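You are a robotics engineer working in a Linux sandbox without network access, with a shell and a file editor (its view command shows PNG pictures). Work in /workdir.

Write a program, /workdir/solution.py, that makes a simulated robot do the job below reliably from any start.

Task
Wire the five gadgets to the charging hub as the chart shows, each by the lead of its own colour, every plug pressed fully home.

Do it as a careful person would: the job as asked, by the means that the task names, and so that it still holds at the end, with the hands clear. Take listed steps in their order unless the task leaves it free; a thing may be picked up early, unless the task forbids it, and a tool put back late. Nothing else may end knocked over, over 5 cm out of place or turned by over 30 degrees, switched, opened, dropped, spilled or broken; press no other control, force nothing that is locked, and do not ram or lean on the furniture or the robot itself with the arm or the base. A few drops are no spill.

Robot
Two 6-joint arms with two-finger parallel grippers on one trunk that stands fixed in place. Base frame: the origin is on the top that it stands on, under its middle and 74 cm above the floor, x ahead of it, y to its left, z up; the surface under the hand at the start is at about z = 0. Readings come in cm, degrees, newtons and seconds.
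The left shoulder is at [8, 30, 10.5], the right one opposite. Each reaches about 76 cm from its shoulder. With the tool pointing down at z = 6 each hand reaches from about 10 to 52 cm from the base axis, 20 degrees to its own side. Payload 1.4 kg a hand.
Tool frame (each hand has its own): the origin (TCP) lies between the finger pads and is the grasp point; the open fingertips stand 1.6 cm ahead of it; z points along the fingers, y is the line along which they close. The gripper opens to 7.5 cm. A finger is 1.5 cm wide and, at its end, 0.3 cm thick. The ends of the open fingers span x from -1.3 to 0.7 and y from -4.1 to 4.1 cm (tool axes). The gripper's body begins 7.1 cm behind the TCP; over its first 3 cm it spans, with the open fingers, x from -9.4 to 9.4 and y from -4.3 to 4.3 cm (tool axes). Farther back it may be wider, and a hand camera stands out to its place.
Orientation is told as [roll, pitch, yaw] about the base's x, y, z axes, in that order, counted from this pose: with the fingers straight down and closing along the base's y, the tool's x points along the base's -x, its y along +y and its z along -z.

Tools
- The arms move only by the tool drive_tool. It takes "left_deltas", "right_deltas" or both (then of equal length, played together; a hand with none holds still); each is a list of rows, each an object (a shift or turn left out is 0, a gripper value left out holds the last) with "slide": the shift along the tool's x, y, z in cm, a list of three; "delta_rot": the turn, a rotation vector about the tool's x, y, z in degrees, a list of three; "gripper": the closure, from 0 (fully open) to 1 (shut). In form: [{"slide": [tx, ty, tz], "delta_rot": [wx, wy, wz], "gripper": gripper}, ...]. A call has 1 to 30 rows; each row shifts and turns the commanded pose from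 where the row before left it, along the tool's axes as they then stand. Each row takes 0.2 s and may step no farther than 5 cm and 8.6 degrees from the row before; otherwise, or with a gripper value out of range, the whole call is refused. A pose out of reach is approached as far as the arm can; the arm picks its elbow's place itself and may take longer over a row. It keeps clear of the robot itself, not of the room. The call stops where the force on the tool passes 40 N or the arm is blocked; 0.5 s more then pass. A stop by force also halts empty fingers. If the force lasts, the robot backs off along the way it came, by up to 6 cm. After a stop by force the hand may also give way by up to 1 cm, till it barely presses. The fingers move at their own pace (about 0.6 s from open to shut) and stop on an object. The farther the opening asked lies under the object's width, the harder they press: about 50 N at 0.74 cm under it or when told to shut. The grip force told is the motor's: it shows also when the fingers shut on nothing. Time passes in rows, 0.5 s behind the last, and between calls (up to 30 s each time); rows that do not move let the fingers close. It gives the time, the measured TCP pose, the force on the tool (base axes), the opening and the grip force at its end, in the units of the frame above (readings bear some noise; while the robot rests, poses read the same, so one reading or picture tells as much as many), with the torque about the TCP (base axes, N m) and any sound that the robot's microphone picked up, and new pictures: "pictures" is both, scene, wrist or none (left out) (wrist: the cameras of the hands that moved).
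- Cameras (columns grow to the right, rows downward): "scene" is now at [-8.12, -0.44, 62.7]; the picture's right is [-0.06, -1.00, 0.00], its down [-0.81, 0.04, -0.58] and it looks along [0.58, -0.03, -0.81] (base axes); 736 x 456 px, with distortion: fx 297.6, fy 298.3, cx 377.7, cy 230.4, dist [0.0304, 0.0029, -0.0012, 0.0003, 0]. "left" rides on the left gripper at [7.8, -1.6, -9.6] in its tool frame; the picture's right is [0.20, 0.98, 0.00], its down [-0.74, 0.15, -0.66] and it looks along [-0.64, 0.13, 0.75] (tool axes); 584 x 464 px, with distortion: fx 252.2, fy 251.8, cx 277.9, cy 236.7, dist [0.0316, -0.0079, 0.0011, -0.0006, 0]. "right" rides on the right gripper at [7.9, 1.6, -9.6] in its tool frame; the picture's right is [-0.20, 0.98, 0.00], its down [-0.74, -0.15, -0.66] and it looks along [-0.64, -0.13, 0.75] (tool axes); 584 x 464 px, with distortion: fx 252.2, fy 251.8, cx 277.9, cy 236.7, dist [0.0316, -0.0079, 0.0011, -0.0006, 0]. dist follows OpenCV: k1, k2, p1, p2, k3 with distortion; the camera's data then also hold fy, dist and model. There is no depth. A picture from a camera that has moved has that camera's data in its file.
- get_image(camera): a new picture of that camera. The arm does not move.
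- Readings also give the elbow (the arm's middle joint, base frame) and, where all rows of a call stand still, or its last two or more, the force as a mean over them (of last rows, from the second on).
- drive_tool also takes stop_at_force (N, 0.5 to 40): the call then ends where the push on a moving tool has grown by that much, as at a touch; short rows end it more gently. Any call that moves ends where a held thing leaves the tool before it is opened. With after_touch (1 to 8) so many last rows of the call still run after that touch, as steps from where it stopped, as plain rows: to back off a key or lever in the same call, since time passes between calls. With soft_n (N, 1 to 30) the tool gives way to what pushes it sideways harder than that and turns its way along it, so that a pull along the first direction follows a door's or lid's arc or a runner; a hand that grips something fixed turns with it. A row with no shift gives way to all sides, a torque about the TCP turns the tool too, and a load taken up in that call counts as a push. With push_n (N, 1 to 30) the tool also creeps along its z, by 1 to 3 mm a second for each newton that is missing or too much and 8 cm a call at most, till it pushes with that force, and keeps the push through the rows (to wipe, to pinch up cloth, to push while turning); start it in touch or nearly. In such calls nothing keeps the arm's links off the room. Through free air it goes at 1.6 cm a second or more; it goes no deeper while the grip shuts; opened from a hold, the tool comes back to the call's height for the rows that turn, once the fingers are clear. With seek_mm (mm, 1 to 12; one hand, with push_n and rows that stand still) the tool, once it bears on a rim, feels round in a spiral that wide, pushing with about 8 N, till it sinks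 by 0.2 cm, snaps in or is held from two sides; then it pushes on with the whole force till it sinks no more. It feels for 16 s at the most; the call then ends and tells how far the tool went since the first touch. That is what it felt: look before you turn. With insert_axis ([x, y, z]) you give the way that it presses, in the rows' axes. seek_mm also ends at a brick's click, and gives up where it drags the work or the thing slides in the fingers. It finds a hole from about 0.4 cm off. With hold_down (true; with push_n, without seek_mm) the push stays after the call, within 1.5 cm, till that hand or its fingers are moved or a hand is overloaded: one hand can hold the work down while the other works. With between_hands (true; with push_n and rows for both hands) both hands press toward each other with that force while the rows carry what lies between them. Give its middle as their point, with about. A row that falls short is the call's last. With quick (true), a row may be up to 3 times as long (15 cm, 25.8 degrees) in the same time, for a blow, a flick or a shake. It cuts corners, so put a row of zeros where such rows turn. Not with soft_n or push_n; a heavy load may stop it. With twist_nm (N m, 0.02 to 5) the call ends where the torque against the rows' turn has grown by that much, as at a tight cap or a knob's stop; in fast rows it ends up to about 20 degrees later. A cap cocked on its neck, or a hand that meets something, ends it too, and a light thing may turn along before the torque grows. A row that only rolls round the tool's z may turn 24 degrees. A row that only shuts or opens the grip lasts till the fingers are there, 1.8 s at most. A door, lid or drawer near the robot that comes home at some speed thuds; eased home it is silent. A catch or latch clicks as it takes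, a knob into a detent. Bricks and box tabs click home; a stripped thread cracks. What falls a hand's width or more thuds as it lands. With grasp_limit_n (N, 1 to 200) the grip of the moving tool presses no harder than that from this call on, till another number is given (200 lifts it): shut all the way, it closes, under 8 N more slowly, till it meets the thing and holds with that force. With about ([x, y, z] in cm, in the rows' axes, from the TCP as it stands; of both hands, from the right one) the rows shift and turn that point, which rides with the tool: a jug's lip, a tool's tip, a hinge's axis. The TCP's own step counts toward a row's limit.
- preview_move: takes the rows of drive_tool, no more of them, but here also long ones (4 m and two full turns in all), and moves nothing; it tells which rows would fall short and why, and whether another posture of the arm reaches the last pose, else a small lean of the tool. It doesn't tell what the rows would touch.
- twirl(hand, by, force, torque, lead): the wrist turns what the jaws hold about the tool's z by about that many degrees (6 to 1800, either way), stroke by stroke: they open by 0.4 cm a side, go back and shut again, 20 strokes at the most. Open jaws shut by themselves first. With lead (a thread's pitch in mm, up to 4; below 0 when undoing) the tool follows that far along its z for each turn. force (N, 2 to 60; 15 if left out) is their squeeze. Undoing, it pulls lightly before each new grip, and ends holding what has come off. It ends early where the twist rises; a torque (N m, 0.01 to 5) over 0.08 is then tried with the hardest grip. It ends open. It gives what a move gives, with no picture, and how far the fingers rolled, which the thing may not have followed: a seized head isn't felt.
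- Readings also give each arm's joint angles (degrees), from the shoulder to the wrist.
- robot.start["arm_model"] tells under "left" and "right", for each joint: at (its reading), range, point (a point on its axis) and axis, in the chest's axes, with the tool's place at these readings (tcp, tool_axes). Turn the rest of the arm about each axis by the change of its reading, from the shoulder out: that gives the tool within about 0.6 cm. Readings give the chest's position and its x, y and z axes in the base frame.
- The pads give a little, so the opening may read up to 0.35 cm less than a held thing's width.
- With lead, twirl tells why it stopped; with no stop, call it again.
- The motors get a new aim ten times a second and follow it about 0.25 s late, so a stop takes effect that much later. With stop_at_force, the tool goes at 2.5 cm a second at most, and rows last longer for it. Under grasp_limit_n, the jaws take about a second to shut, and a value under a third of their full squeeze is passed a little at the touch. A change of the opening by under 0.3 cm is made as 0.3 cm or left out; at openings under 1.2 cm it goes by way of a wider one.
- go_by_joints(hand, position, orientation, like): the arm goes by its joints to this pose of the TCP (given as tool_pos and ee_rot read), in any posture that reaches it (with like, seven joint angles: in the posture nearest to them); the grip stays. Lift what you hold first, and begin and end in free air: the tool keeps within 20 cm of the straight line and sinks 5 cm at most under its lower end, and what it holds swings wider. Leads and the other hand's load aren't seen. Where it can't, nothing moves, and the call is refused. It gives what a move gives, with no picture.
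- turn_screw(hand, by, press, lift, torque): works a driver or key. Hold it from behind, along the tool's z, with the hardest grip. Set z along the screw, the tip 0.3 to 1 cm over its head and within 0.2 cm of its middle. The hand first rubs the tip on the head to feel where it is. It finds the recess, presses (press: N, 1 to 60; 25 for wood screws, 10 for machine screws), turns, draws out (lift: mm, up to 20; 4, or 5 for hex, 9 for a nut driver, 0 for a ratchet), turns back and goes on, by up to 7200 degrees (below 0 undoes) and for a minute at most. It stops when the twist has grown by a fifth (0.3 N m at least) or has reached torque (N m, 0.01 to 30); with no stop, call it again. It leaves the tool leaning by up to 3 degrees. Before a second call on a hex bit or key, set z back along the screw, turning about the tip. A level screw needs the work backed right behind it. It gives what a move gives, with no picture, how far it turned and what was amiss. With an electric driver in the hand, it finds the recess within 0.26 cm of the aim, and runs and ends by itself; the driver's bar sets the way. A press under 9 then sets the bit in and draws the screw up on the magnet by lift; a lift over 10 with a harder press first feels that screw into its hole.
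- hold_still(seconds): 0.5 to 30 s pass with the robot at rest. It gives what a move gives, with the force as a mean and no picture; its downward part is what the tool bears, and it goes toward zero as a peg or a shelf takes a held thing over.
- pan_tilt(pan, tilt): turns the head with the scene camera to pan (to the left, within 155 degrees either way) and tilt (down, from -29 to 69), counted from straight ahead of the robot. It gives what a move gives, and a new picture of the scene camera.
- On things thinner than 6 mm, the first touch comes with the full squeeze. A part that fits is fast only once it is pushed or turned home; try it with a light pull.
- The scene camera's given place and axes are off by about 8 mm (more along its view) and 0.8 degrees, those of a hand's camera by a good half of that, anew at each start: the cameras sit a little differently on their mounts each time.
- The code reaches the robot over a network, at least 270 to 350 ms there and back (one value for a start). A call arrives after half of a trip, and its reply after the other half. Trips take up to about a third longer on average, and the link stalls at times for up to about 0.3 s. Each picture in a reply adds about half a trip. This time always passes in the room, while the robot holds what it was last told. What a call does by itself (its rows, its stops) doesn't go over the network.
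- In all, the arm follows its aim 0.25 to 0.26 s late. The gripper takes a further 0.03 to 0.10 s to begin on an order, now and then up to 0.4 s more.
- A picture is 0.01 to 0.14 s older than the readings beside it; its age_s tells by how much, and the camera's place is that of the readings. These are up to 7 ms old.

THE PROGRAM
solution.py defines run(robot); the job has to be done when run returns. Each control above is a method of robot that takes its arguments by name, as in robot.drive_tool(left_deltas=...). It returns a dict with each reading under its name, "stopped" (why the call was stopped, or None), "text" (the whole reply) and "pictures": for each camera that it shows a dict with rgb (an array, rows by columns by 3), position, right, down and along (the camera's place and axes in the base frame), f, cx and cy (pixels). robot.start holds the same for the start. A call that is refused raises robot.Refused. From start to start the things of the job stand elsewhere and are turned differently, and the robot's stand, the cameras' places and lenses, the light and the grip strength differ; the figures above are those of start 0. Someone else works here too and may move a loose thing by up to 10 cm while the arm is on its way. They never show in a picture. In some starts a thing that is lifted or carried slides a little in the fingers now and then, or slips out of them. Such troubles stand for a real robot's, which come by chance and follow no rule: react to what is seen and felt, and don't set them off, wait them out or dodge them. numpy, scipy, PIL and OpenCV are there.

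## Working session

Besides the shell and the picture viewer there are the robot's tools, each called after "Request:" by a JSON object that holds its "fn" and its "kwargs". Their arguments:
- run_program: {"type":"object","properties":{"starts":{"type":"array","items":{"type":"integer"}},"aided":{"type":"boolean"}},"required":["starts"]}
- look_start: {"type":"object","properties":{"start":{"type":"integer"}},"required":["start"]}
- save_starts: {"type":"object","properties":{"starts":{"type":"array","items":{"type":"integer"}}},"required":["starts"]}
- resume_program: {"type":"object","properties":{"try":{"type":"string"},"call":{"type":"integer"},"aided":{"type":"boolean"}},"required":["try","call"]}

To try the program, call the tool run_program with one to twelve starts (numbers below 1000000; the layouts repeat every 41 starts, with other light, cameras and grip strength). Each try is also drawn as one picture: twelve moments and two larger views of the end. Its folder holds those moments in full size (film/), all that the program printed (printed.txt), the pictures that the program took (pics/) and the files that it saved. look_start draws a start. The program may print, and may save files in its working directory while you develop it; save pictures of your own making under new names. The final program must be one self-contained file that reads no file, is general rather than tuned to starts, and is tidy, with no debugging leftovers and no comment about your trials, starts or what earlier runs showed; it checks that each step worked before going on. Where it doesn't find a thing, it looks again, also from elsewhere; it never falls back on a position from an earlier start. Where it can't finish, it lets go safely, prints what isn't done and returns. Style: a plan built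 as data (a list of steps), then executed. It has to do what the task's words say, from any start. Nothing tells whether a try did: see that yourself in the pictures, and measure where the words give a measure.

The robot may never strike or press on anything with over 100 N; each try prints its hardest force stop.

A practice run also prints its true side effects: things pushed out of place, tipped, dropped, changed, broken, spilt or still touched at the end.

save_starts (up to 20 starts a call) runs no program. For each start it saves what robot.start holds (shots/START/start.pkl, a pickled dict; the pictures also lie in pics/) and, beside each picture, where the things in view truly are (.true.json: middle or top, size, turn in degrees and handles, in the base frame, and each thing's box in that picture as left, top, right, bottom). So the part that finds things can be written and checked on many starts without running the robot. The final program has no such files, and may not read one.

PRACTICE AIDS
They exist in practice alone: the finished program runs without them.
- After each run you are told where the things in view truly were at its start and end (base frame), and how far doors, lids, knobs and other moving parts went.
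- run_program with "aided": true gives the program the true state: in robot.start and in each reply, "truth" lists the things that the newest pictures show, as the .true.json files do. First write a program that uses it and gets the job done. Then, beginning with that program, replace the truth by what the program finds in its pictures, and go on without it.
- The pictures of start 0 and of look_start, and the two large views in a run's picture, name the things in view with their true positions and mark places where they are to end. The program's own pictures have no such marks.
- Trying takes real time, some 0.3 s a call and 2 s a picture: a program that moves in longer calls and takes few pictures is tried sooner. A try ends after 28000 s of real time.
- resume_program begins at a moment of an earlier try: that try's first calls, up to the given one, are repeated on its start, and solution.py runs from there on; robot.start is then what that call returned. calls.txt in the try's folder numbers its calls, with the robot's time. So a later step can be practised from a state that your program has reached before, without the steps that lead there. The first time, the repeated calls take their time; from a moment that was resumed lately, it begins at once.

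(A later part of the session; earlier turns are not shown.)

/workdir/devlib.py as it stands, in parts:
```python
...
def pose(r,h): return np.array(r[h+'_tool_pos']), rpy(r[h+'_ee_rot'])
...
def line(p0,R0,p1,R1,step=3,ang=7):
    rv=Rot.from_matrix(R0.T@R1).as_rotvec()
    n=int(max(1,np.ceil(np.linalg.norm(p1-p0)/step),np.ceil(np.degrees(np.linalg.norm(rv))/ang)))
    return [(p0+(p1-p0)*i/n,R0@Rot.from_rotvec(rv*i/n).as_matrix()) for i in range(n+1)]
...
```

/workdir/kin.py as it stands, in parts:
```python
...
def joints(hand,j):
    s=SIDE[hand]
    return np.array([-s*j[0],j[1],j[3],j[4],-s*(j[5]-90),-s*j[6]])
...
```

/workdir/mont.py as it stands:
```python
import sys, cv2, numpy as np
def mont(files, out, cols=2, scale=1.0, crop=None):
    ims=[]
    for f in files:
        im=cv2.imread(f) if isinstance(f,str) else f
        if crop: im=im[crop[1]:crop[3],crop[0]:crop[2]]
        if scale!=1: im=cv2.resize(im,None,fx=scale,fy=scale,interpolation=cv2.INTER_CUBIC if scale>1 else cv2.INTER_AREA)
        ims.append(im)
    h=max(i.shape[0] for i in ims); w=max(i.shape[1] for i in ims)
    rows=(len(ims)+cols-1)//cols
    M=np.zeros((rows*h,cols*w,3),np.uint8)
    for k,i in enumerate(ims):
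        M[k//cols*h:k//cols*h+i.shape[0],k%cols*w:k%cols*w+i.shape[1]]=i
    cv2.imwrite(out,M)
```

Request:
{"fn": "run_program", "kwargs": {"starts": [0,6,21], "aided": true}}

```text
start 0: the program ran to its end; ended at 86 s after 44 calls; force stops 0; side effects: none; picture: runs/006_start0/film.png
truly, at the start (base frame, cm): red lead middle [21.7, 26.8, 0.2]; red small plug middle [23.9, 40.2, 0.6], turned 0.0 degrees; blue lead middle [30.1, 24.4, 0.2]; blue wide plug middle [29.6, 34.5, 0.5], turned -10.0 degrees; blue small plug middle [33.9, 33.6, 0.5], turned -10.0 degrees; white lead middle [24.0, -9.8, 0.2]; white wide plug middle [21.2, -0.1, 0.5], turned 4.0 degrees; white small plug middle [25.6, 0.0, 0.5], turned 4.0 degrees; yellow lead middle [15.7, -26.2, 0.2]; yellow wide plug middle [13.3, -12.3, 0.5], turned 1.0 degrees; yellow small plug middle [17.7, -12.2, 0.6], turned 1.0 degrees; green lead middle [35.9, -27.3, 0.2]; green wide plug middle [37.0, -13.8, 0.5], turned 12.0 degrees; green small plug middle [41.3, -13.0, 0.5], turned 12.0 degrees; emergency lantern middle [45.6, -22.6, 7.5], turned -85.0 degrees; pocket radio middle [45.0, 32.5, 4.3], turned -94.0 degrees
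truly, at the end (base frame, cm): red lead middle [21.7, 26.8, 0.2]; red wide plug middle [19.5, 40.2, 0.5], turned 0.0 degrees; red small plug middle [23.9, 40.2, 0.6], turned 0.0 degrees; blue lead middle [30.1, 24.4, 0.2]; blue wide plug middle [29.6, 34.5, 0.5], turned -10.0 degrees; blue small plug middle [33.9, 33.6, 0.5], turned -10.0 degrees; white lead middle [24.0, -9.8, 0.2]; white wide plug middle [21.2, -0.1, 0.5], turned 4.0 degrees; white small plug middle [25.6, 0.0, 0.5], turned 4.0 degrees; green lead middle [35.9, -27.3, 0.2]; green wide plug middle [37.0, -13.8, 0.5], turned 12.0 degrees; green small plug middle [41.3, -13.0, 0.5], turned 12.0 degrees; battery pack middle [47.0, 20.5, 6.9], turned -87.0 degrees; wifi router middle [48.1, -12.2, 7.3], turned -90.0 degrees; emergency lantern middle [45.6, -22.6, 7.5], turned -85.0 degrees; pocket radio middle [45.0, 32.5, 4.3], turned -94.0 degrees

start 6: the program ran to its end; ended at 87 s after 44 calls; force stops 2, the hardest at 42 N; side effects: gadget router tipped; gadget router is still touched; picture: runs/006_start6/film.png
truly, at the start (base frame, cm): red lead middle [20.1, 18.8, 0.2]; red wide plug middle [14.4, 31.1, 0.5], turned 16.0 degrees; red small plug middle [18.6, 32.3, 0.6], turned 16.0 degrees; blue lead middle [31.6, 24.9, 0.2]; blue wide plug middle [27.6, 32.9, 0.5], turned 19.0 degrees; blue small plug middle [31.8, 34.2, 0.5], turned 19.0 degrees; white lead middle [27.3, 8.7, 0.2]; white wide plug middle [29.5, 18.5, 0.5], turned -25.0 degrees; white small plug middle [33.4, 16.6, 0.5], turned -25.0 degrees; yellow lead middle [26.0, -23.0, 0.3]; yellow wide plug middle [17.5, -11.8, 0.5], turned 26.0 degrees; yellow small plug middle [21.4, -9.8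, 0.6], turned 30.0 degrees; green lead middle [25.5, -23.0, 0.3]; green wide plug middle [31.7, -9.3, 0.5], turned -33.0 degrees; green small plug middle [35.4, -11.8, 0.5], turned -30.0 degrees; battery pack middle [42.2, 23.8, 6.9], turned -95.0 degrees
truly, at the end (base frame, cm): red lead middle [20.1, 18.8, 0.2]; red wide plug middle [14.4, 31.1, 0.5], turned 16.0 degrees; red small plug middle [18.6, 32.3, 0.6], turned 16.0 degrees; blue lead middle [30.5, 25.6, 0.2]; blue wide plug middle [27.4, 33.8, 0.5], turned 6.0 degrees; blue small plug middle [31.7, 34.3, 0.5], turned 19.0 degrees; white lead middle [25.9, 8.6, 0.2]; white wide plug middle [27.2, 19.1, 0.5], turned -14.0 degrees; white small plug middle [28.6, 17.2, 0.5], turned -3.0 degrees; green wide plug middle [31.5, -9.8, 0.5], turned -37.0 degrees; wifi router middle [35.6, 17.2, 4.0], turned -129.0 degrees; battery pack middle [39.9, 25.3, 7.1], turned -44.0 degrees; emergency lantern middle [46.2, -17.1, 7.5], turned -109.0 degrees; pocket radio middle [43.6, 38.0, 4.3], turned -85.0 degrees; charging chart middle [64.5, 7.8, 18.7], turned -89.0 degrees; mosquito trap middle [59.9, -29.8, 6.8], turned -129.0 degrees

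start 21: the program ran to its end; ended at 81 s after 44 calls; force stops 0; side effects: none; picture: runs/006_start21/film.png
truly, at the start (base frame, cm): red lead middle [14.6, 15.8, 0.2]; red wide plug middle [21.1, 27.7, 0.5], turned -38.0 degrees; red small plug middle [24.6, 25.0, 0.6], turned -38.0 degrees; blue lead middle [32.1, 12.7, 0.2]; blue wide plug middle [32.0, 22.8, 0.5], turned -12.0 degrees; blue small plug middle [36.3, 21.7, 0.5], turned -12.0 degrees; white lead middle [32.5, -10.8, 0.2]; white wide plug middle [32.6, -0.7, 0.5], turned -13.0 degrees; white small plug middle [36.9, -1.8, 0.5], turned -13.0 degrees; yellow lead middle [19.2, -37.1, 0.2]; yellow wide plug middle [15.8, -23.5, 0.5], turned 5.0 degrees; yellow small plug middle [20.1, -23.1, 0.6], turned 5.0 degrees; green lead middle [35.9, -27.9, 0.2]; green wide plug middle [36.3, -13.7, 0.5], turned 5.0 degrees; green small plug middle [40.6, -13.4, 0.5], turned 5.0 degrees; wifi router middle [48.1, -22.2, 7.3], turned -90.0 degrees
truly, at the end (base frame, cm): red lead middle [14.6, 15.8, 0.2]; red wide plug middle [21.1, 27.7, 0.5], turned -38.0 degrees; red small plug middle [24.6, 25.0, 0.6], turned -38.0 degrees; blue lead middle [32.1, 12.7, 0.2]; blue wide plug middle [32.0, 22.8, 0.5], turned -12.0 degrees; blue small plug middle [36.3, 21.7, 0.5], turned -12.0 degrees; white lead middle [32.5, -10.8, 0.2]; white wide plug middle [32.6, -0.7, 0.5], turned -13.0 degrees; white small plug middle [36.9, -1.8, 0.5], turned -13.0 degrees; green lead middle [35.9, -27.9, 0.2]; green wide plug middle [36.3, -13.7, 0.5], turned 5.0 degrees; battery pack middle [46.1, 9.2, 6.9], turned -76.0 degrees; pocket radio middle [46.0, 23.2, 4.3], turned -99.0 degrees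; wifi router middle [48.1, -22.0, 7.3], turned -92.0 degrees; emergency lantern middle [46.4, -30.1, 7.5], turned -94.0 degrees; charging chart middle [63.5, -13.2, 18.7], turned -91.0 degrees
```

```bash
cd /workdir; grep -h '##\|UNRE' runs/006_start0/log.txt runs/006_start21/log.txt| cut -c1-200; ls runs/006_start0/pics/*.png | xargs -n1 basename | tr '\n' ' '; python3 - <<'E'
from mont import *
import pickle
L=pickle.load(open('runs/006_start0/log.pkl','rb'))
I=[(i,c,p['rgb'][...,::-1]) for i,l in enumerate(L) for c,p in l['r'].get('pictures',{}).items()]
print([(i,c[0]) for i,c,_ in I])
mont([I[3][2],I[-2][2],I[4][2],I[-1][2]],'v/a.png',2)
E
```

```text
UNREACHABLE [28, 5, 8] [ -57.70323296   24.45932057   86.9850603    86.58676998  -30.5191206
UNREACHABLE [30, 10, 28] [-38.16154752  27.74112412  28.58990985 115.77574234  -6.15934318
UNREACHABLE [28, -5, 8] [ 57.70323296  24.45932057  86.9850603   86.58676998  30.5191206
UNREACHABLE [30, -10, 28] [ 38.16154752  27.74112412  28.58990985 115.77574234   6.15934318
   ## ['taken']
   ## ['taken']
UNREACHABLE [28, 5, 8] [ -57.70323296   24.45932057   86.9850603    86.58676998  -30.5191206
UNREACHABLE [30, 10, 28] [-38.16154752  27.74112412  28.58990985 115.77574234  -6.15934318
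UNREACHABLE [28, -5, 8] [ 57.70323296  24.45932057  86.9850603   86.58676998  30.5191206
UNREACHABLE [30, -10, 28] [ 38.16154752  27.74112412  28.58990985 115.77574234   6.15934318
   ## ['taken']
   ## ['taken']
000_left.png 000_right.png 000_scene.png 006_scene.png 007_scene.png 009_left.png 010_left.png 011_left.png 013_left.png 014_left.png 015_left.png 016_left.png 018_left.png 019_left.png 020_left.png 022_left.png 023_left.png 025_left.png 030_right.png 031_right.png 032_right.png 034_right.png 035_right.png 036_right.png 037_right.png 039_right.png 040_right.png 041_right.png 043_right.png 044_right.png 046_right.png 051_right.png 053_right.png 055_right.png 056_left.png [(0, 's'), (0, 'r'), (0, 'l'), (5, 's'), (6, 's'), (8, 'l'), (9, 'l'), (10, 'l'), (11, 'l'), (12, 'l'), (13, 'l'), (14, 'l'), (15, 'l'), (16, 'l'), (17, 'l'), (18, 'l'), (19, 'l'), (20, 'l'), (24, 'r'), (25, 'r'), (26, 'r'), (27, 'r'), (28, 'r'), (29, 'r'), (30, 'r'), (31, 'r'), (32, 'r'), (33, 'r'), (34, 'r'), (35, 'r'), (36, 'r'), (40, 'r'), (41, 'r'), (43, 'r'), (44, 'l')]
```

View /workdir/v/a.png

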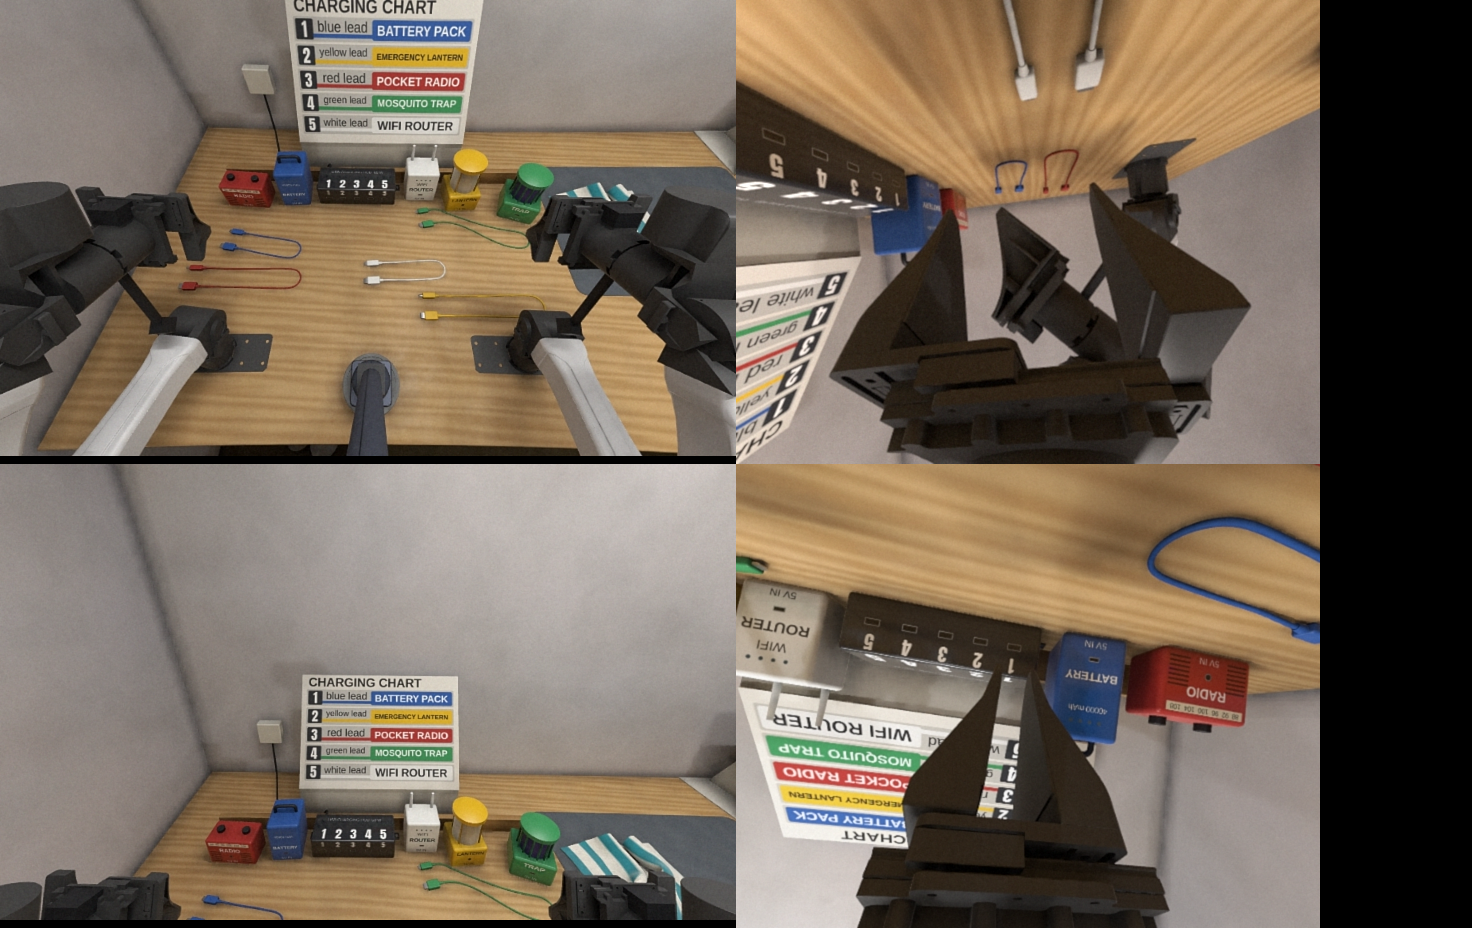

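```bash
cd /workdir; cat > sfm.py <<'E'
import pickle, numpy as np, cv2, sys, itertools
from devlib import *
from scipy.optimize import least_squares
from scipy.sparse import lil_matrix
np.set_printoptions(precision=2,suppress=True,linewidth=170)
def Kof(p): return np.array([[p['f'],0,p['cx']],[0,p['fy'],p['cy']],[0,0,1]])
def Rof(p):
    R=np.array([p['right'],p['down'],p['along']]).T; u,_,v=np.linalg.svd(R); return u@v
def load(run):
    L=pickle.load(open(f'runs/{run}/log.pkl','rb'))
    return [dict(i=i,c=c,p=p,r=l['r']) for i,l in enumerate(L) for c,p in l['r'].get('pictures',{}).items()]
def sfm(run,last=37):
    V=[v for v in load(run) if v['i']<=last and not (v['c']=='scene' and v['i']==0)]
    masks={}
    for c in('left','right'):
        S=np.array([v['p']['rgb'].max(2) for v in V if v['c']==c]); m=(np.percentile(S,80,axis=0)<100).astype(np.uint8)
        masks[c]=1-cv2.dilate(m,np.ones((9,9)))
    sift=cv2.SIFT_create(contrastThreshold=0.02)
    for v in V:
        g=cv2.resize(cv2.cvtColor(v['p']['rgb'],cv2.COLOR_RGB2GRAY),None,fx=2,fy=2,interpolation=cv2.INTER_CUBIC)
        m=None if v['c']=='scene' else cv2.resize(masks[v['c']],None,fx=2,fy=2)
        k,v['d']=sift.detectAndCompute(g,m)
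        uv=(np.array([x.pt for x in k])-0.25+0.5)/2-0.5
        v['n']=cv2.undistortPoints(uv[:,None],Kof(v['p']),np.array(v['p']['dist']))[:,0]
        v['R']=Rof(v['p']); v['t']=np.array(v['p']['position'])
    par={}
    def find(a):
        while par.setdefault(a,a)!=a: a=par[a]
        return a
    bf=cv2.BFMatcher()
    for a,b in itertools.combinations(range(len(V)),2):
        M=[m for m,n in bf.knnMatch(V[a]['d'],V[b]['d'],k=2) if m.distance<.72*n.distance]
        if len(M)<12: continue
        A=V[a]['n'][[m.queryIdx for m in M]];B=V[b]['n'][[m.trainIdx for m in M]]
        ra=np.c_[A,np.ones(len(A))]@V[a]['R'].T; rb=np.c_[B,np.ones(len(A))]@V[b]['R'].T
        nn=np.cross(ra,V[b]['t']-V[a]['t']); e=abs((nn*rb).sum(1))/np.linalg.norm(nn,axis=1)/np.linalg.norm(rb,axis=1)
        ok_=np.where(e<.2)[0]
        if len(ok_)<12: continue
        E,inl=cv2.findEssentialMat(A[ok_],B[ok_],np.eye(3),cv2.RANSAC,.999,.8/252)
        if inl is None or inl.sum()<12: continue
        for j in ok_[inl[:,0]>0]: par[find((a,M[j].queryIdx))]=find((b,M[j].trainIdx))
    T={}
    for k in list(par): T.setdefault(find(k),[]).append(k)
    T=[t for t in T.values() if len(t)>=3 and len({a for a,_ in t})==len(t)]
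    X=[];obs=[]
    for t in T:
        A=np.zeros((3,3));b=np.zeros(3)
        for a,k in t:
            d=V[a]['R']@np.r_[V[a]['n'][k],1]; d/=np.linalg.norm(d); P=np.eye(3)-np.outer(d,d); A+=P; b+=P@V[a]['t']
        if np.linalg.eigvalsh(A)[0]<.01: continue
        x=np.linalg.solve(A,b)
        if not(10<x[0]<85 and abs(x[1])<60 and -8<x[2]<45): continue
        if any((V[a]['R'].T@(x-V[a]['t']))[2]<3 for a,k in t): continue
        obs+=[(a,len(X),*V[a]['n'][k]) for a,k in t]; X.append(x)
    X=np.array(X);obs=np.array(obs); n=len(V)
    R0=np.array([v['R'] for v in V]);t0=np.array([v['t'] for v in V])
    C=np.zeros((n,6))
    for rnd,(thr,sc) in enumerate([(1e9,8),(8,2),(3,.7),(1.2,.4)]):
      for it in range(12):
        ci=obs[:,0].astype(int);pi=obs[:,1].astype(int)
        R=Rot.from_rotvec(C[:,:3]).as_matrix()@R0; d=X[pi]-(t0+C[:,3:])[ci]
        Y=np.einsum('nji,nj->ni',R[ci],d); r=(Y[:,:2]/Y[:,2:]-obs[:,2:])*252; e=np.linalg.norm(r,axis=1)
        w=1/(1+(e/sc)**2)*(e<thr)*(Y[:,2]>2)/.3**2
        Jy=np.zeros((len(r),2,3));Jy[:,0,0]=Jy[:,1,1]=1/Y[:,2];Jy[:,:,2]=-Y[:,:2]/Y[:,2:]**2;Jy*=252
        Jx=np.einsum('nab,ncb->nac',Jy,R[ci]); Jc=np.concatenate([np.cross(Jx,d[:,None,:]),-Jx],2)
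        pw=np.array([[1/np.radians(.8 if v['c']=='scene' else 3)**2]*3+[1/.8**2]*3 for v in V])
        U=np.zeros((n,6,6));np.add.at(U,ci,np.einsum('n,nai,naj->nij',w,Jc,Jc));gc=pw*C;np.add.at(gc,ci,np.einsum('n,nai,na->ni',w,Jc,r))
        Vv=np.tile(np.eye(3)*.05,(len(X),1,1));np.add.at(Vv,pi,np.einsum('n,nai,naj->nij',w,Jx,Jx));gx=np.zeros((len(X),3));np.add.at(gx,pi,np.einsum('n,nai,na->ni',w,Jx,r))
        W=np.zeros((len(X),n,6,3));W[pi,ci]=np.einsum('n,nai,naj->nij',w,Jc,Jx);W=W.reshape(len(X),n*6,3);Vi=np.linalg.inv(Vv)
        WV=W@Vi
        S=np.diag(pw.ravel())-WV.transpose(1,0,2).reshape(n*6,-1)@W.transpose(1,0,2).reshape(n*6,-1).T
        for k in range(n): S[6*k:6*k+6,6*k:6*k+6]+=U[k]
        dc=-np.linalg.solve(S,gc.ravel()-np.einsum('pij,pj->i',WV,gx))
        X=X-np.einsum('pij,pj->pi',Vi,gx+np.einsum('pij,i->pj',W,dc))
        C[:,:3]=(Rot.from_rotvec(dc.reshape(n,6)[:,:3])*Rot.from_rotvec(C[:,:3])).as_rotvec();C[:,3:]+=dc.reshape(n,6)[:,3:]
    print(run,'pts',len(X),'obs',len(obs),'inl',(e<1.2).sum(),'med',np.median(e))
    R=Rot.from_rotvec(C[:,:3]).as_matrix()@R0
    for k,v in enumerate(V):
        v['Rt']=R[k];v['tt']=t0[k]+C[k,3:];v['nin']=((ci==k)&(e<1.2)).sum(); del v['d'],v['n']
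    good=np.bincount(pi,e<1.2,len(X))>=4
    return V,X[good]
if __name__=='__main__':
  for run in sys.argv[1:]:
    V,X=sfm(run); pickle.dump((V,X),open(f'runs/{run}/sfm.pkl','wb'))
    for v in V:
        dR=v['Rt']@v['R'].T
        if v['c']=='scene': print(v['i'],'scene',v['nin'],Rot.from_matrix(dR).as_rotvec(degrees=True),v['tt']-v['t']); continue
        p,R=pose(v['r'],v['c']); pt=v['tt']+dR@(p-v['t'])
        print(v['i'],v['c'][0],v['nin'],'rot',Rot.from_matrix(dR).as_rotvec(degrees=True).round(1),'tool',Rot.from_matrix(R.T@dR@R).as_rotvec(degrees=True).round(1),'dTCP',pt-p,joints(v['c'],v['r'][v['c']+'_joint angles']).round(0))
E
time python3 sfm.py 006_start0 006_start21
```

```text
006_start0 pts 1184 obs 5457 inl 4865 med 0.17523120781410417
0 r 28 rot [ 3.  -1.6  0.3] tool [-3.  -1.6 -0.4] dTCP [0.74 0.05 0.18] [12. 25. 74. 82. -0. 12.]
0 l 28 rot [ 1.  -3.7 -3.2] tool [-1.  -3.7  3.2] dTCP [ 0.46  0.4  -0.29] [-0. 25. 74. 82.  0. -1.]
5 scene 333 [-0.72  0.98  0.33] [ 1.4  -0.31 -0.34]
6 scene 357 [-0.66  0.84 -0.03] [ 1.13 -0.45 -0.1 ]
8 l 113 rot [ 2.8 -3.3 -1.6] tool [-1.  -3.3  3. ] dTCP [-0.09  0.42  0.86] [ -0. -18. 138.  17.  -0.  -0.]
9 l 95 rot [ 3.3 -3.7 -1. ] tool [-2.3 -3.   3.4] dTCP [0.17 0.6  0.71] [  9. -13. 143.  10.  13.  15.]
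10 l 142 rot [ 1.4 -3.6 -1.9] tool [ 0.1 -3.6  2.3] dTCP [0.19 0.13 0.73] [-22.  -7. 139.   9. -14. -17.]
11 l 161 rot [ 0.2 -3.3 -2.4] tool [ 1.9 -3.2  1.6] dTCP [ 0.22 -0.34  0.38] [-38.   4. 111.  41. -27. -47.]
12 l 205 rot [ 0.2 -3.  -1.3] tool [ 0.7 -3.   1.1] dTCP [-0.07 -0.4   0.62] [-46.  15. 112.  20. -28. -38.]
13 l 202 rot [-0.  -2.7 -2. ] tool [ 1.7 -2.6  1.2] dTCP [-0.07 -0.6   0.34] [-55.  30.  85.  44. -37. -58.]
14 l 132 rot [-0.3 -2.7 -1.6] tool [ 1.3 -2.7  1. ] dTCP [-0.22 -0.76  0.29] [-60.  43.  68.  44. -36. -53.]
15 l 177 rot [-1.1 -3.9 -2.2] tool [ 0.2 -4.   2.3] dTCP [ 0.03 -1.07  0.07] [-53.  18.  81.  64. -10. -27.]
16 l 404 rot [ 0.1 -2.6 -2.4] tool [ 1.6 -2.6  1.8] dTCP [-0.41 -0.8   0.53] [-52.  -6. 104.  50. -33. -42.]
17 l 239 rot [ 0.7 -4.6 -1.9] tool [-2.  -3.6  2.8] dTCP [ 0.39 -0.37  0.34] [-24.  -2.  89.  72.   2.   6.]
18 l 116 rot [-0.5 -2.6 -3.2] tool [ 2.6 -2.3  2.4] dTCP [ 0.04 -0.51  0.15] [-45. -12. 120.  61. -22. -62.]
19 l 76 rot [ 0.1 -5.3 -1.4] tool [-3.  -2.6  3.8] dTCP [ 0.45 -0.37  0.46] [-28. -20. 134.  36.  18.  27.]
20 l 204 rot [ 1.7 -4.5 -2.7] tool [-1.7 -3.6  3.8] dTCP [0.44 0.1  0.53] [-10.  -5.  78.  82.   5.  10.]
24 r 138 rot [ 1.1 -1.9  1.8] tool [-2.  -1.9 -0.6] dTCP [-0.19 -0.02  0.82] [ -0. -17. 138.  16.  -0.  -0.]
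25 r 101 rot [ 0.8 -2.5  1.2] tool [-1.  -2.6 -0.7] dTCP [-0.14  0.02  1.01] [ -8. -13. 142.  10. -13. -15.]
26 r 127 rot [ 1.7 -1.2  2.3] tool [-2.7 -1.2 -0.6] dTCP [-0.09  0.02  0.68] [ 22.  -7. 139.   9.  14.  17.]
27 r 141 rot [ 2.5 -0.5  1.6] tool [-3.1  0.1  0.1] dTCP [-0.08  0.39  0.26] [ 37.   4. 111.  42.  27.  46.]
28 r 115 rot [1.9 0.2 1.3] tool [-2.2  0.3  0.3] dTCP [-0.2   0.06  0.44] [ 46.  15. 112.  21.  28.  38.]
29 r 110 rot [2.1 0.8 1.3] tool [-2.3  1.1  0.3] dTCP [-0.12  0.32 -0.  ] [55. 30. 86. 44. 37. 58.]
30 r 123 rot [1.7 1.  1. ] tool [-2.   1.   0.4] dTCP [-0.1   0.21 -0.08] [60. 43. 69. 44. 36. 53.]
31 r 142 rot [2.2 0.3 0.8] tool [-2.2 -0.7  0. ] dTCP [0.15 0.89 0.14] [53. 17. 81. 63. 10. 26.]
32 r 359 rot [1.8 0.5 1.9] tool [-2.7  0.5 -0.1] dTCP [-0.52  0.8   0.34] [ 52.  -6. 104.  50.  33.  42.]
33 r 160 rot [ 2.3 -1.7  1. ] tool [-1.4 -2.6 -0.5] dTCP [0.43 0.64 0.54] [24. -2. 90. 72. -2. -5.]
34 r 93 rot [2.6 0.4 1. ] tool [-2.5  1.2  0.1] dTCP [-0.34  0.67  0.28] [ 44. -12. 121.  60.  22.  62.]
35 r 42 rot [ 2.  -1.4  1.1] tool [-0.5 -2.4 -1. ] dTCP [0.22 0.38 0.61] [ 28. -20. 134.  35. -18. -27.]
36 r 202 rot [ 2.  -2.4  1.9] tool [-1.8 -2.9 -1.3] dTCP [0.37 0.5  0.53] [ 10.  -6.  80.  82.  -5. -10.]
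006_start21 pts 930 obs 4100 inl 3547 med 0.1754943800629834
0 r 26 rot [-5.   1.7 -0.1] tool [5.  1.7 0.2] dTCP [-0.51  0.38  0.09] [12. 25. 74. 81. -0. 12.]
0 l 6 rot [ 0.3  1.8 -0.6] tool [-0.3  1.8  0.6] dTCP [ 0.38 -0.11  0.32] [-0. 25. 74. 81.  0. -0.]
5 scene 280 [ 0.13  0.24 -0.09] [-0.92 -0.71  0.01]
6 scene 295 [-0.03  0.05 -0.32] [-1.06 -0.52 -0.62]
8 l 16 rot [-1.4  2.9 -1.6] tool [2.1 2.9 0.3] dTCP [0.13 0.24 0.07] [  0. -18. 139.  17.   0.  -0.]
9 l 34 rot [0.1 1.6 0.4] tool [-0.2  1.6 -0.4] dTCP [-0.07 -0.08  0.17] [  8. -13. 142.  10.  13.  15.]
10 l 89 rot [1.2 1.3 0.4] tool [-1.2  1.3  0.5] dTCP [-0.14  0.28  0.25] [-22.  -7. 139.   9. -14. -17.]
11 l 104 rot [1.8 0.9 0.4] tool [-1.9  0.5  0.8] dTCP [-0.    0.47  0.32] [-38.   4. 111.  42. -27. -46.]
12 l 82 rot [2.1 0.9 0.6] tool [-2.   0.9  0.9] dTCP [-0.01  0.62  0.18] [-46.  15. 111.  21. -28. -38.]
13 l 115 rot [2.5 0.4 0.3] tool [-2.1 -0.   1.4] dTCP [0.01 0.68 0.17] [-55.  30.  85.  44. -37. -58.]
14 l 107 rot [2.7 0.1 0.6] tool [-2.4  0.   1.4] dTCP [ 0.12  0.97 -0.05] [-60.  44.  68.  44. -36. -53.]
15 l 91 rot [2.6 0.2 0.3] tool [-2.2  1.3  0.5] dTCP [0.01 0.49 0.11] [-53.  18.  81.  63. -10. -27.]
16 l 171 rot [2.2 0.6 0.1] tool [-1.6  0.6  1.4] dTCP [-0.16  0.4   0.14] [-52.  -6. 104.  51. -33. -42.]
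17 l 94 rot [1.7 0.7 0.5] tool [-1.3  1.4 -0. ] dTCP [-0.16  0.08  0.29] [-24.  -2.  89.  72.   2.   5.]
18 l 70 rot [2.1 0.8 0.4] tool [-2.2  0.1  0.5] dTCP [0.16 0.67 0.41] [-45. -12. 120.  61. -22. -62.]
19 l 14 rot [1.5 1.2 0.7] tool [-0.1  1.9 -0.7] dTCP [-0.15  0.28  0.28] [-28. -20. 134.  35.  17.  27.]
20 l 88 rot [1.  1.  0.1] tool [-0.5  1.2  0.2] dTCP [-0.1 -0.1  0.2] [-9. -6. 79. 82.  5. 10.]
24 r 70 rot [-3.2  3.1 -0.8] tool [ 2.9  3.1 -1.6] dTCP [-0.46  0.37 -0.79] [  0. -18. 139.  17.   0.   0.]
25 r 88 rot [-2.6  3.3 -1. ] tool [ 2.   3.8 -0.7] dTCP [-0.43  0.57 -0.88] [ -9. -14. 142.   9. -12. -15.]
26 r 134 rot [-4.5  2.1 -0.3] tool [ 3.5  2.1 -2.9] dTCP [-0.12 -0.48 -0.65] [ 22.  -7. 139.   7.  14.  17.]
27 r 169 rot [-5.3  0.9  0.6] tool [ 4.1 -0.5 -3.5] dTCP [ 0.14 -0.73 -0.27] [ 37.   4. 111.  41.  27.  47.]
28 r 166 rot [-5.6  0.4 -0.2] tool [ 4.3  0.3 -3.6] dTCP [ 0.28 -0.92 -0.42] [ 46.  15. 112.  20.  28.  38.]
29 r 147 rot [-5.8 -0.6  0.6] tool [ 3.8 -1.6 -4.2] dTCP [ 0.45 -0.96 -0.2 ] [55. 30. 85. 44. 37. 58.]
30 r 81 rot [-5.9 -1.   0.1] tool [ 4.2 -1.1 -4. ] dTCP [ 0.6  -1.02 -0.36] [60. 43. 68. 44. 36. 53.]
31 r 155 rot [-5.5 -0.8  1. ] tool [ 4.7  1.5 -2.8] dTCP [ 0.36 -0.61 -0.5 ] [53. 18. 81. 63.  9. 26.]
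32 r 303 rot [-5.8 -0.3  0.3] tool [ 4.  -0.2 -4.3] dTCP [ 0.27 -0.58 -0.38] [ 52.  -6. 104.  51.  33.  42.]
33 r 158 rot [-4.7  1.2  1.1] tool [ 2.9  3.4 -2.3] dTCP [-0.18 -0.41 -0.41] [24. -2. 89. 72. -2. -6.]
34 r 164 rot [-5.4  0.2  1.2] tool [ 4.2 -1.6 -3.2] dTCP [ 0.42 -0.95 -0.22] [ 45. -12. 121.  61.  22.  62.]
35 r 44 rot [-4.8 -0.  -0. ] tool [ 2.   4.1 -1.3] dTCP [-0.24 -0.38 -0.92] [ 28. -20. 134.  35. -18. -27.]
36 r 186 rot [-4.   2.1  0.9] tool [ 2.3  3.4 -2.1] dTCP [-0.37 -0.08 -0.56] [ 10.  -6.  80.  81.  -5. -10.]
real	1m3.766s
user	1m29.715s
sys	0m1.906s
```

```bash
cd /workdir; cat > fiterr.py <<'E'
import pickle, numpy as np, sys
from sfm import *
for run in sys.argv[1:]:
  V,X=pickle.load(open(f'runs/{run}/sfm.pkl','rb'))
  W=[v for v in V if v['c']!='scene' and v['nin']>40]
  for v in W:
      v['q']=ik(v['c'],*pose(v['r'],v['c'])); p,R=fk(v['c'],v['q']); v['cR']=R.T@v['R']; v['ct']=R.T@(v['t']-p)
  for model in ('off','off+sag'):
    def pred(x,v):
        h=0 if v['c']=='left' else 1; a=x[7+h*15:22+h*15]; q=v['q']; dq=a[:6].copy()
        if model!='off':
            s=lambda t:np.sin(np.radians(t))
            t3=s(q[1]+q[2]+q[3]); t2=s(q[1]+q[2]-14)*2+.5*t3; t1=s(q[1])*3+t2
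            dq[1]+=a[12]*(t1-2); dq[2]+=a[13]*(t2-2); dq[3]+=a[14]*t3
        p,R=fk(v['c'],q+dq); G=Rot.from_rotvec(x[:3],degrees=True).as_matrix()
        Rc=G@R@Rot.from_rotvec(a[6:9],degrees=True).as_matrix()@v['cR']; tc=G@(p+R@(v['ct']+a[9:12])-[40,0,0])*(1+x[6]/100)+[40,0,0]+x[3:6]
        return np.r_[Rot.from_matrix(v['Rt']@Rc.T).as_rotvec(degrees=True),v['tt']-tc]
    sig=np.r_[[2]*3,[2]*3,2,([3]*6+[.3]*3+[.3]*3+[1]*3)*2]
    f=lambda x:np.r_[np.ravel([pred(x,v)/([.2]*3+[.1]*3) for v in W]),x/sig]
    s=least_squares(f,np.zeros(37),loss='soft_l1')
    E=np.array([pred(s.x,v) for v in W])
    print(run,model,'rms',E.std(0),'gauge',s.x[:7]); print('  L',s.x[7:22]); print('  R',s.x[22:])
  pickle.dump(s.x[:7],open(f'runs/{run}/gauge.pkl','wb'))
E
python3 fiterr.py 006_start0 006_start21
```

```text
006_start0 off rms [0.11 0.26 0.42 0.09 0.12 0.09] gauge [-0.15 -0.85  0.61 -0.96  0.44  0.49 -0.04]
  L [-0.56  0.7   0.22 -4.01 -0.82  3.03 -0.1   0.32  0.04 -0.23 -0.07  0.11  0.    0.   -0.  ]
  R [-1.74  0.63  0.91 -3.16 -2.74 -1.32 -0.16  0.42  0.02 -0.41 -0.21 -0.43  0.    0.    0.  ]
006_start0 off+sag rms [0.13 0.21 0.42 0.08 0.11 0.08] gauge [-0.2  -0.78  0.62 -0.92  0.42  0.54  0.03]
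  L [-0.7   0.47  0.24 -4.23 -0.96  2.96 -0.11  0.32  0.04 -0.22 -0.05  0.2   0.09  0.83  0.54]
  R [-1.63  0.38  0.94 -3.52 -2.78 -1.22 -0.05  0.38  0.02 -0.36 -0.23 -0.3   0.06  0.55  0.83]
006_start21 off rms [0.08 0.14 0.23 0.06 0.11 0.06] gauge [ 0.19 -1.26  0.29  0.6   0.59  0.87 -0.63]
  L [-0.45  1.03  0.04  1.34  0.19 -0.34 -0.69  0.12  0.04 -0.32 -0.17 -0.21 -0.   -0.   -0.  ]
  R [ 0.11  0.87  0.74  2.41  2.8  -1.56  0.26  0.34 -0.07 -0.2   0.31  0.09  0.    0.    0.  ]
006_start21 off+sag rms [0.07 0.13 0.22 0.06 0.1  0.06] gauge [ 0.19 -1.15  0.27  0.69  0.6   0.87 -0.6 ]
  L [-0.6   0.73  0.23  1.17  0.16 -0.47 -0.77  0.08  0.04 -0.29 -0.18 -0.14  0.09 -0.03  0.46]
  R [ 0.27  0.55  0.92  2.33  2.89 -1.43  0.28  0.32 -0.07 -0.18  0.31  0.15  0.1   0.33  0.23]
```

```bash
cd /workdir; cat > geo.py <<'E'
import pickle, numpy as np, cv2
from sfm import *
from mont import mont
def views(run):
    V,X=pickle.load(open(f'runs/{run}/sfm.pkl','rb')); x=pickle.load(open(f'runs/{run}/gauge.pkl','rb'))
    G=Rot.from_rotvec(x[:3],degrees=True).as_matrix(); un=lambda t:((t-x[3:6]-[40,0,0])/(1+x[6]/100))@G+[40,0,0]
    for v in V: v['Rt']=G.T@v['Rt']; v['tt']=un(v['tt'])
    return V,un(X)
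def proj(v,P):
    Y=(P-v['tt'])@v['Rt']; n=Y[...,:2]/np.maximum(Y[...,2:],1e-3); p=v['p']; k1,k2,p1,p2,k3=p['dist']; x,y=n[...,0],n[...,1]; r=np.minimum(x*x+y*y,4); s=1+k1*r+k2*r*r
    return np.stack([p['f']*(x*s+2*p1*x*y+p2*(r+2*x*x))+p['cx'],p['fy']*(y*s+p1*(r+2*y*y)+2*p2*x*y)+p['cy']],-1)
def rect(v,o,a,b,ra,rb,res):
    A,B=np.meshgrid(np.arange(*ra,res*np.sign(ra[1]-ra[0])),np.arange(*rb,res*np.sign(rb[1]-rb[0])))
    uv=proj(v,np.array(o)+A[...,None]*a+B[...,None]*b).astype(np.float32)
    return cv2.remap(v['p']['rgb'][...,::-1],uv,None,cv2.INTER_CUBIC)
E
python3 - <<'E'
from geo import *
V,X=views('006_start0')
T={}
for v in V:
    for t in v['r'].get('truth',[]): T[t['name']]=t
for n,t in T.items():
    if 'plug' not in n and 'lead' not in n: print(n,t['centre'],t.get('size'),t.get('yaw'))
tb=X[(abs(X[:,2])<.7)&(X[:,0]<41)]; print('table',len(tb),np.linalg.lstsq(np.c_[tb[:,:2]-[35,0],np.ones(len(tb))],tb[:,2],rcond=None)[0]*[57,57,1], np.median(tb[:,2]))
def plane(name,m):
    P=X[m]
    for i in range(5):
        c=np.linalg.lstsq(np.c_[P[:,1:]-P[:,1:].mean(0),np.ones(len(P))],P[:,0],rcond=None)[0]; e=np.c_[P[:,1:]-P[:,1:].mean(0),np.ones(len(P))]@c-P[:,0]; P=P[abs(e)<max(2*e.std(),.05)]
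    print(name,len(P),'slope deg y,z',c[:2]*57.3,'at',P.mean(0),e.std())
plane('chart',(X[:,0]>58)&(X[:,2]>9)&(abs(X[:,1]-3)<20))
plane('hub',(X[:,0]>42)&(X[:,0]<46.5)&(X[:,2]>1)&(X[:,2]<6)&(abs(X[:,1]-4)<9))
for n,hd in (('battery pack',4.25),('pocket radio',3),('wifi router',3.25),('emergency lantern',3.5),('mosquito trap',4.4)):
    t=T[n]; a=np.radians(t['yaw']+90); L=(X-t['centre'])@np.array([[np.cos(a),-np.sin(a),0],[np.sin(a),np.cos(a),0],[0,0,1]])
    m=(abs(L[:,0]+hd)<1.2)&(abs(L[:,1])<3.5)&(X[:,2]>.7)&(X[:,2]<7); plane(n,m); print('    local depth',np.median(L[m,0]),'lat',np.median(L[m,1]))
print([(v['i'],v['c'][0]) for v in V])
E
```

```text
emergency lantern [45.6, -22.6, 7.5] [8.2, 8.2, 15.0] -85.0
pocket radio [45.0, 32.5, 4.3] [11.0, 6.0, 8.5] -94.0
mosquito trap [43.5, -37.6, 6.8] [8.8, 8.8, 13.5] -109.0
battery pack [47.0, 20.5, 6.9] [7.2, 8.5, 13.8] -87.0
wifi router [48.1, -12.2, 7.3] [8.0, 6.5, 14.5] -90.0
towel [36.1, -59.3, 1.3] None None
charging chart [64.3, -1.8, 18.7] [42.0, 19.3, 37.3] -90.0
table 1 [-0.49  2.63 -0.  ] -0.6156726004161457
chart 224 slope deg y,z [ 0.37 34.17] at [62.39 -0.14 20.35] 0.03068910454399005
hub 25 slope deg y,z [0.5  1.33] at [44.96  4.44  3.74] 0.016085997152730614
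battery pack 0 slope deg y,z [0. 0.] at [nan nan nan] nan
    local depth nan lat nan
pocket radio 0 slope deg y,z [0. 0.] at [nan nan nan] nan
    local depth nan lat nan
wifi router 1 slope deg y,z [0. 0.] at [ 45.92 -12.31   1.34] 0.0
    local depth -2.1801861793613995 lat -0.10654086811369545
emergency lantern 23 slope deg y,z [-4.05  1.41] at [ 42.69 -21.26   3.41] 0.01470590122785409
    local depth -2.778837613531712 lat 1.714534762157922
mosquito trap 0 slope deg y,z [0. 0.] at [nan nan nan] nan
    local depth nan lat nan
[(0, 'r'), (0, 'l'), (5, 's'), (6, 's'), (8, 'l'), (9, 'l'), (10, 'l'), (11, 'l'), (12, 'l'), (13, 'l'), (14, 'l'), (15, 'l'), (16, 'l'), (17, 'l'), (18, 'l'), (19, 'l'), (20, 'l'), (24, 'r'), (25, 'r'), (26, 'r'), (27, 'r'), (28, 'r'), (29, 'r'), (30, 'r'), (31, 'r'), (32, 'r'), (33, 'r'), (34, 'r'), (35, 'r'), (36, 'r')]<stdin>:12: RuntimeWarning: Mean of empty slice.
numpy/_core/_methods.py:136: RuntimeWarning: invalid value encountered in divide
  ret = um.true_divide(
numpy/_core/_methods.py:222: RuntimeWarning: Degrees of freedom <= 0 for slice
  ret = _var(a, axis=axis, dtype=dtype, out=out, ddof=ddof,
numpy/_core/_methods.py:180: RuntimeWarning: invalid value encountered in divide
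  arrmean = um.true_divide(arrmean, div, out=arrmean,
numpy/_core/_methods.py:214: RuntimeWarning: invalid value encountered in scalar divide
  ret = ret.dtype.type(ret / rcount)
<stdin>:13: RuntimeWarning: Mean of empty slice.
numpy/_core/fromnumeric.py:3860: RuntimeWarning: Mean of empty slice.
  return _methods._mean(a, axis=axis, dtype=dtype,
numpy/_core/_methods.py:144: RuntimeWarning: invalid value encountered in scalar divide
  ret = ret.dtype.type(ret / rcount)
```

```bash
cd /workdir; cat > faces.py <<'E'
from geo import *
V,X=views('006_start0'); D={v['i']:v for v in V if v['i']>0}
G={'hub':([45,4.4],0,0,[12,11,13,28,27,29],9.5),'battery':([47,20.5],3,4.25,[10,11,8,17,20],4.5),'radio':([45,32.5],-4,3,[8,9,10,20],6),'router':([48.1,-12.2],0,3.25,[14,13,27,26,15],4.5),'lantern':([45.6,-22.6],5,3.2,[26,24,25,33,36],4.5),'trap':([43.5,-37.6],-19,4.2,[25,24,36],5)}
out=[]
for n,(c,yaw,hd,ids,hw) in G.items():
    best=[]
    for dy in np.arange(-3,3.1,.5):
      for dd in np.arange(-1.2,1.21,.05):
        R=rz(yaw+dy); o=np.r_[c,0]-R[:,0]*(hd+dd)
        I=[rect(D[i],o,R[:,1],np.array([0,0,1.]),(hw-2,2-hw),(5.5,.5),.06).astype(np.float32).mean(2) for i in ids]
        I=[a-cv2.GaussianBlur(a,(0,0),5) for a in I]; I=[np.clip(a,-15,15) for a in I]; I=np.array([(a/a.std()).ravel() for a in I])
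        best.append(((I@I.T).mean()/I.shape[1],dy,dd))
    s,dy,dd=max(best); R=rz(yaw+dy); o=np.r_[c,0]-R[:,0]*(hd+dd); print(n,round(s,2),'yaw',yaw+dy,'half depth',round(hd+dd,2),o)
    for i in ids[:1]:
        im=rect(D[i],o,R[:,1],np.array([0,0,1.]),(hw,-hw),(8,-1),.025); im=np.clip(255*(im/255.)**.6,0,255).astype(np.uint8)
        for z in range(0,8): cv2.line(im,(0,int((8-z)*40)),(12,int((8-z)*40)),(255,255,0)); cv2.line(im,(im.shape[1]//2-5,int((8-z)*40)),(im.shape[1]//2+5,int((8-z)*40)),(255,255,0))
        for y in range(-int(hw),int(hw)+1): cv2.line(im,(int((hw-y)*40),320),(int((hw-y)*40),335),(255,255,0))
        out.append(im)
a=np.hstack(out[:3]);b=np.hstack(out[3:]); mont([a,b],'v/a.png',1)
E
python3 faces.py
```

```text
hub 0.63 yaw -0.5 half depth 0.05 [44.95  4.4   0.  ]
battery 0.24 yaw 4.5 half depth 3.95 [43.06 20.19  0.  ]
radio 0.37 yaw -1.0 half depth 1.85 [43.15 32.53  0.  ]
router 0.6 yaw -3.0 half depth 2.05 [ 46.05 -12.09   0.  ]
lantern 0.64 yaw 3.5 half depth 2.8 [ 42.81 -22.77   0.  ]
trap 0.46 yaw -22.0 half depth 4.05 [ 39.74 -36.08   0.  ]
```

View /workdir/v/a.png

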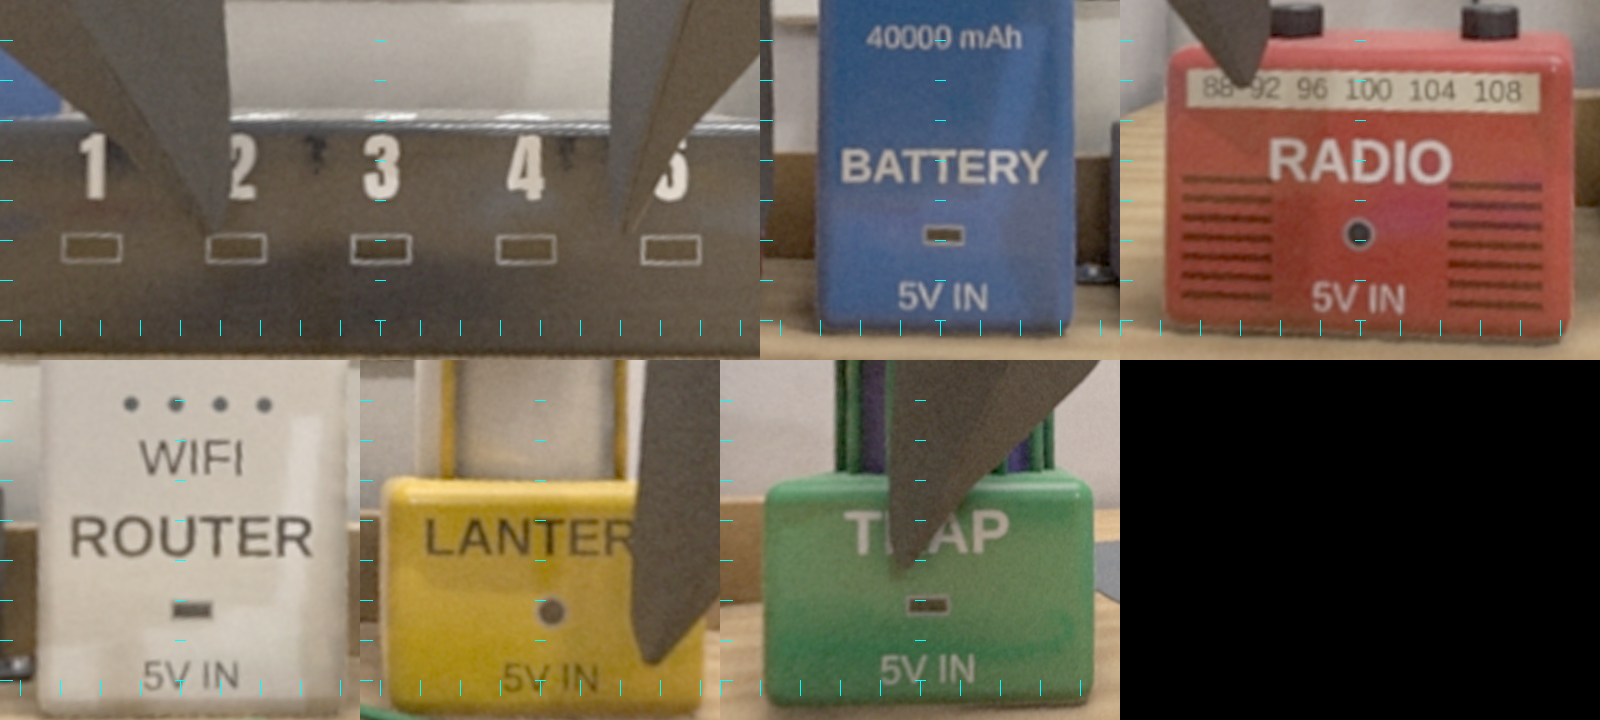

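```bash
cd /workdir; python3 -c "
from PIL import ImageFont, features
print(features.check('freetype2'), ImageFont.load_default(40).getname())"
cat > gauge2.py <<'E'
from geo import *
from scipy.optimize import minimize
V,X=views('006_start0'); D={v['i']:v for v in V if v['i']>0}
masks={}
# table height at several places by photo-consistency of the wood grain
rows=[]
for c in [(25,10),(33,10),(39,3),(27,-22),(35,-3),(38,14),(20,-8),(38,28),(30,-20),(22,8),(28,3)]:
    best=[]
    for z in np.arange(-1.5,.6,.05):
        I=[]
        for i,v in D.items():
            if v['c']=='scene' or v['tt'][2]<7: continue
            Y=(np.array([*c,0])-v['tt'])@v['Rt']; uv=proj(v,np.array([*c,0.]))
            if Y[2]<0 or not(50<uv[0]<530 and 25<uv[1]<165): continue
            a=rect(v,[*c,z],np.array([1.,0,0]),np.array([0,1.,0]),(-2.5,2.5),(-2,2),.1).astype(np.float32).mean(2); a=cv2.GaussianBlur(a,(0,0),1)-cv2.GaussianBlur(a,(0,0),7); I.append((a/a.std()).ravel())
        if len(I)<3: break
        I=np.array(I); best.append((((I@I.T).sum()/I.shape[1]-len(I))/len(I)/(len(I)-1),z,len(I)))
    if best: print(c,np.round(max(best),2)); rows.append([*c,*max(best)])
rows=np.array(rows); rows=rows[rows[:,2]>.4]
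k=np.linalg.lstsq(np.c_[rows[:,:2]-[40,0],np.ones(len(rows))],rows[:,3],rcond=None)[0]; print(k*[57.3,57.3,1])
T={}
for v in V:
    for t in v['r'].get('truth',[]): T[t['name']]=t
out=[]
for n,i in [('white wide plug',15),('white small plug',15),('blue wide plug',20),('blue small plug',20),('green wide plug',33),('green small plug',33),('yellow small plug',34),('red small plug',20)]:
    t=T[n]; best=None
    c=np.array(t['centre']); c[2]=t['size'][1]+k@[c[0]-40,c[1],1]
    def sc(v):
        uv=proj(v,c); Y=(c-v['tt'])@v['Rt']; return (v['tt'][2]/np.linalg.norm(Y)**2 if Y[2]>0 and 25<uv[0]<560 and 15<uv[1]<170 else 0)
    v=max(D.values(),key=sc); R=rz(t['yaw'])
    im=rect(v,c,R[:,1],R[:,0],(3.5,-3.5),(2,-2),.02)
    w,_,l=t['size']; cv2.rectangle(im,(int(175-l*25),int(100-w*25)),(int(175+l*25),int(100+w*25)),(255,0,255)); cv2.putText(im,n+' %d'%v['i'],(3,12),0,.45,(0,0,0)); out.append(im)
mont(out,'v/a.png',4)
E
python3 gauge2.py
```

```text
True ('Aileron', 'Regular')
(33, 10) [ 0.45 -0.75  6.  ]
(39, 3) [ 0.84 -0.85  9.  ]
(35, -3) [ 0.68 -0.85  7.  ]
(38, 14) [ 0.88 -0.8   7.  ]
[-0.65  0.28 -0.88]
```

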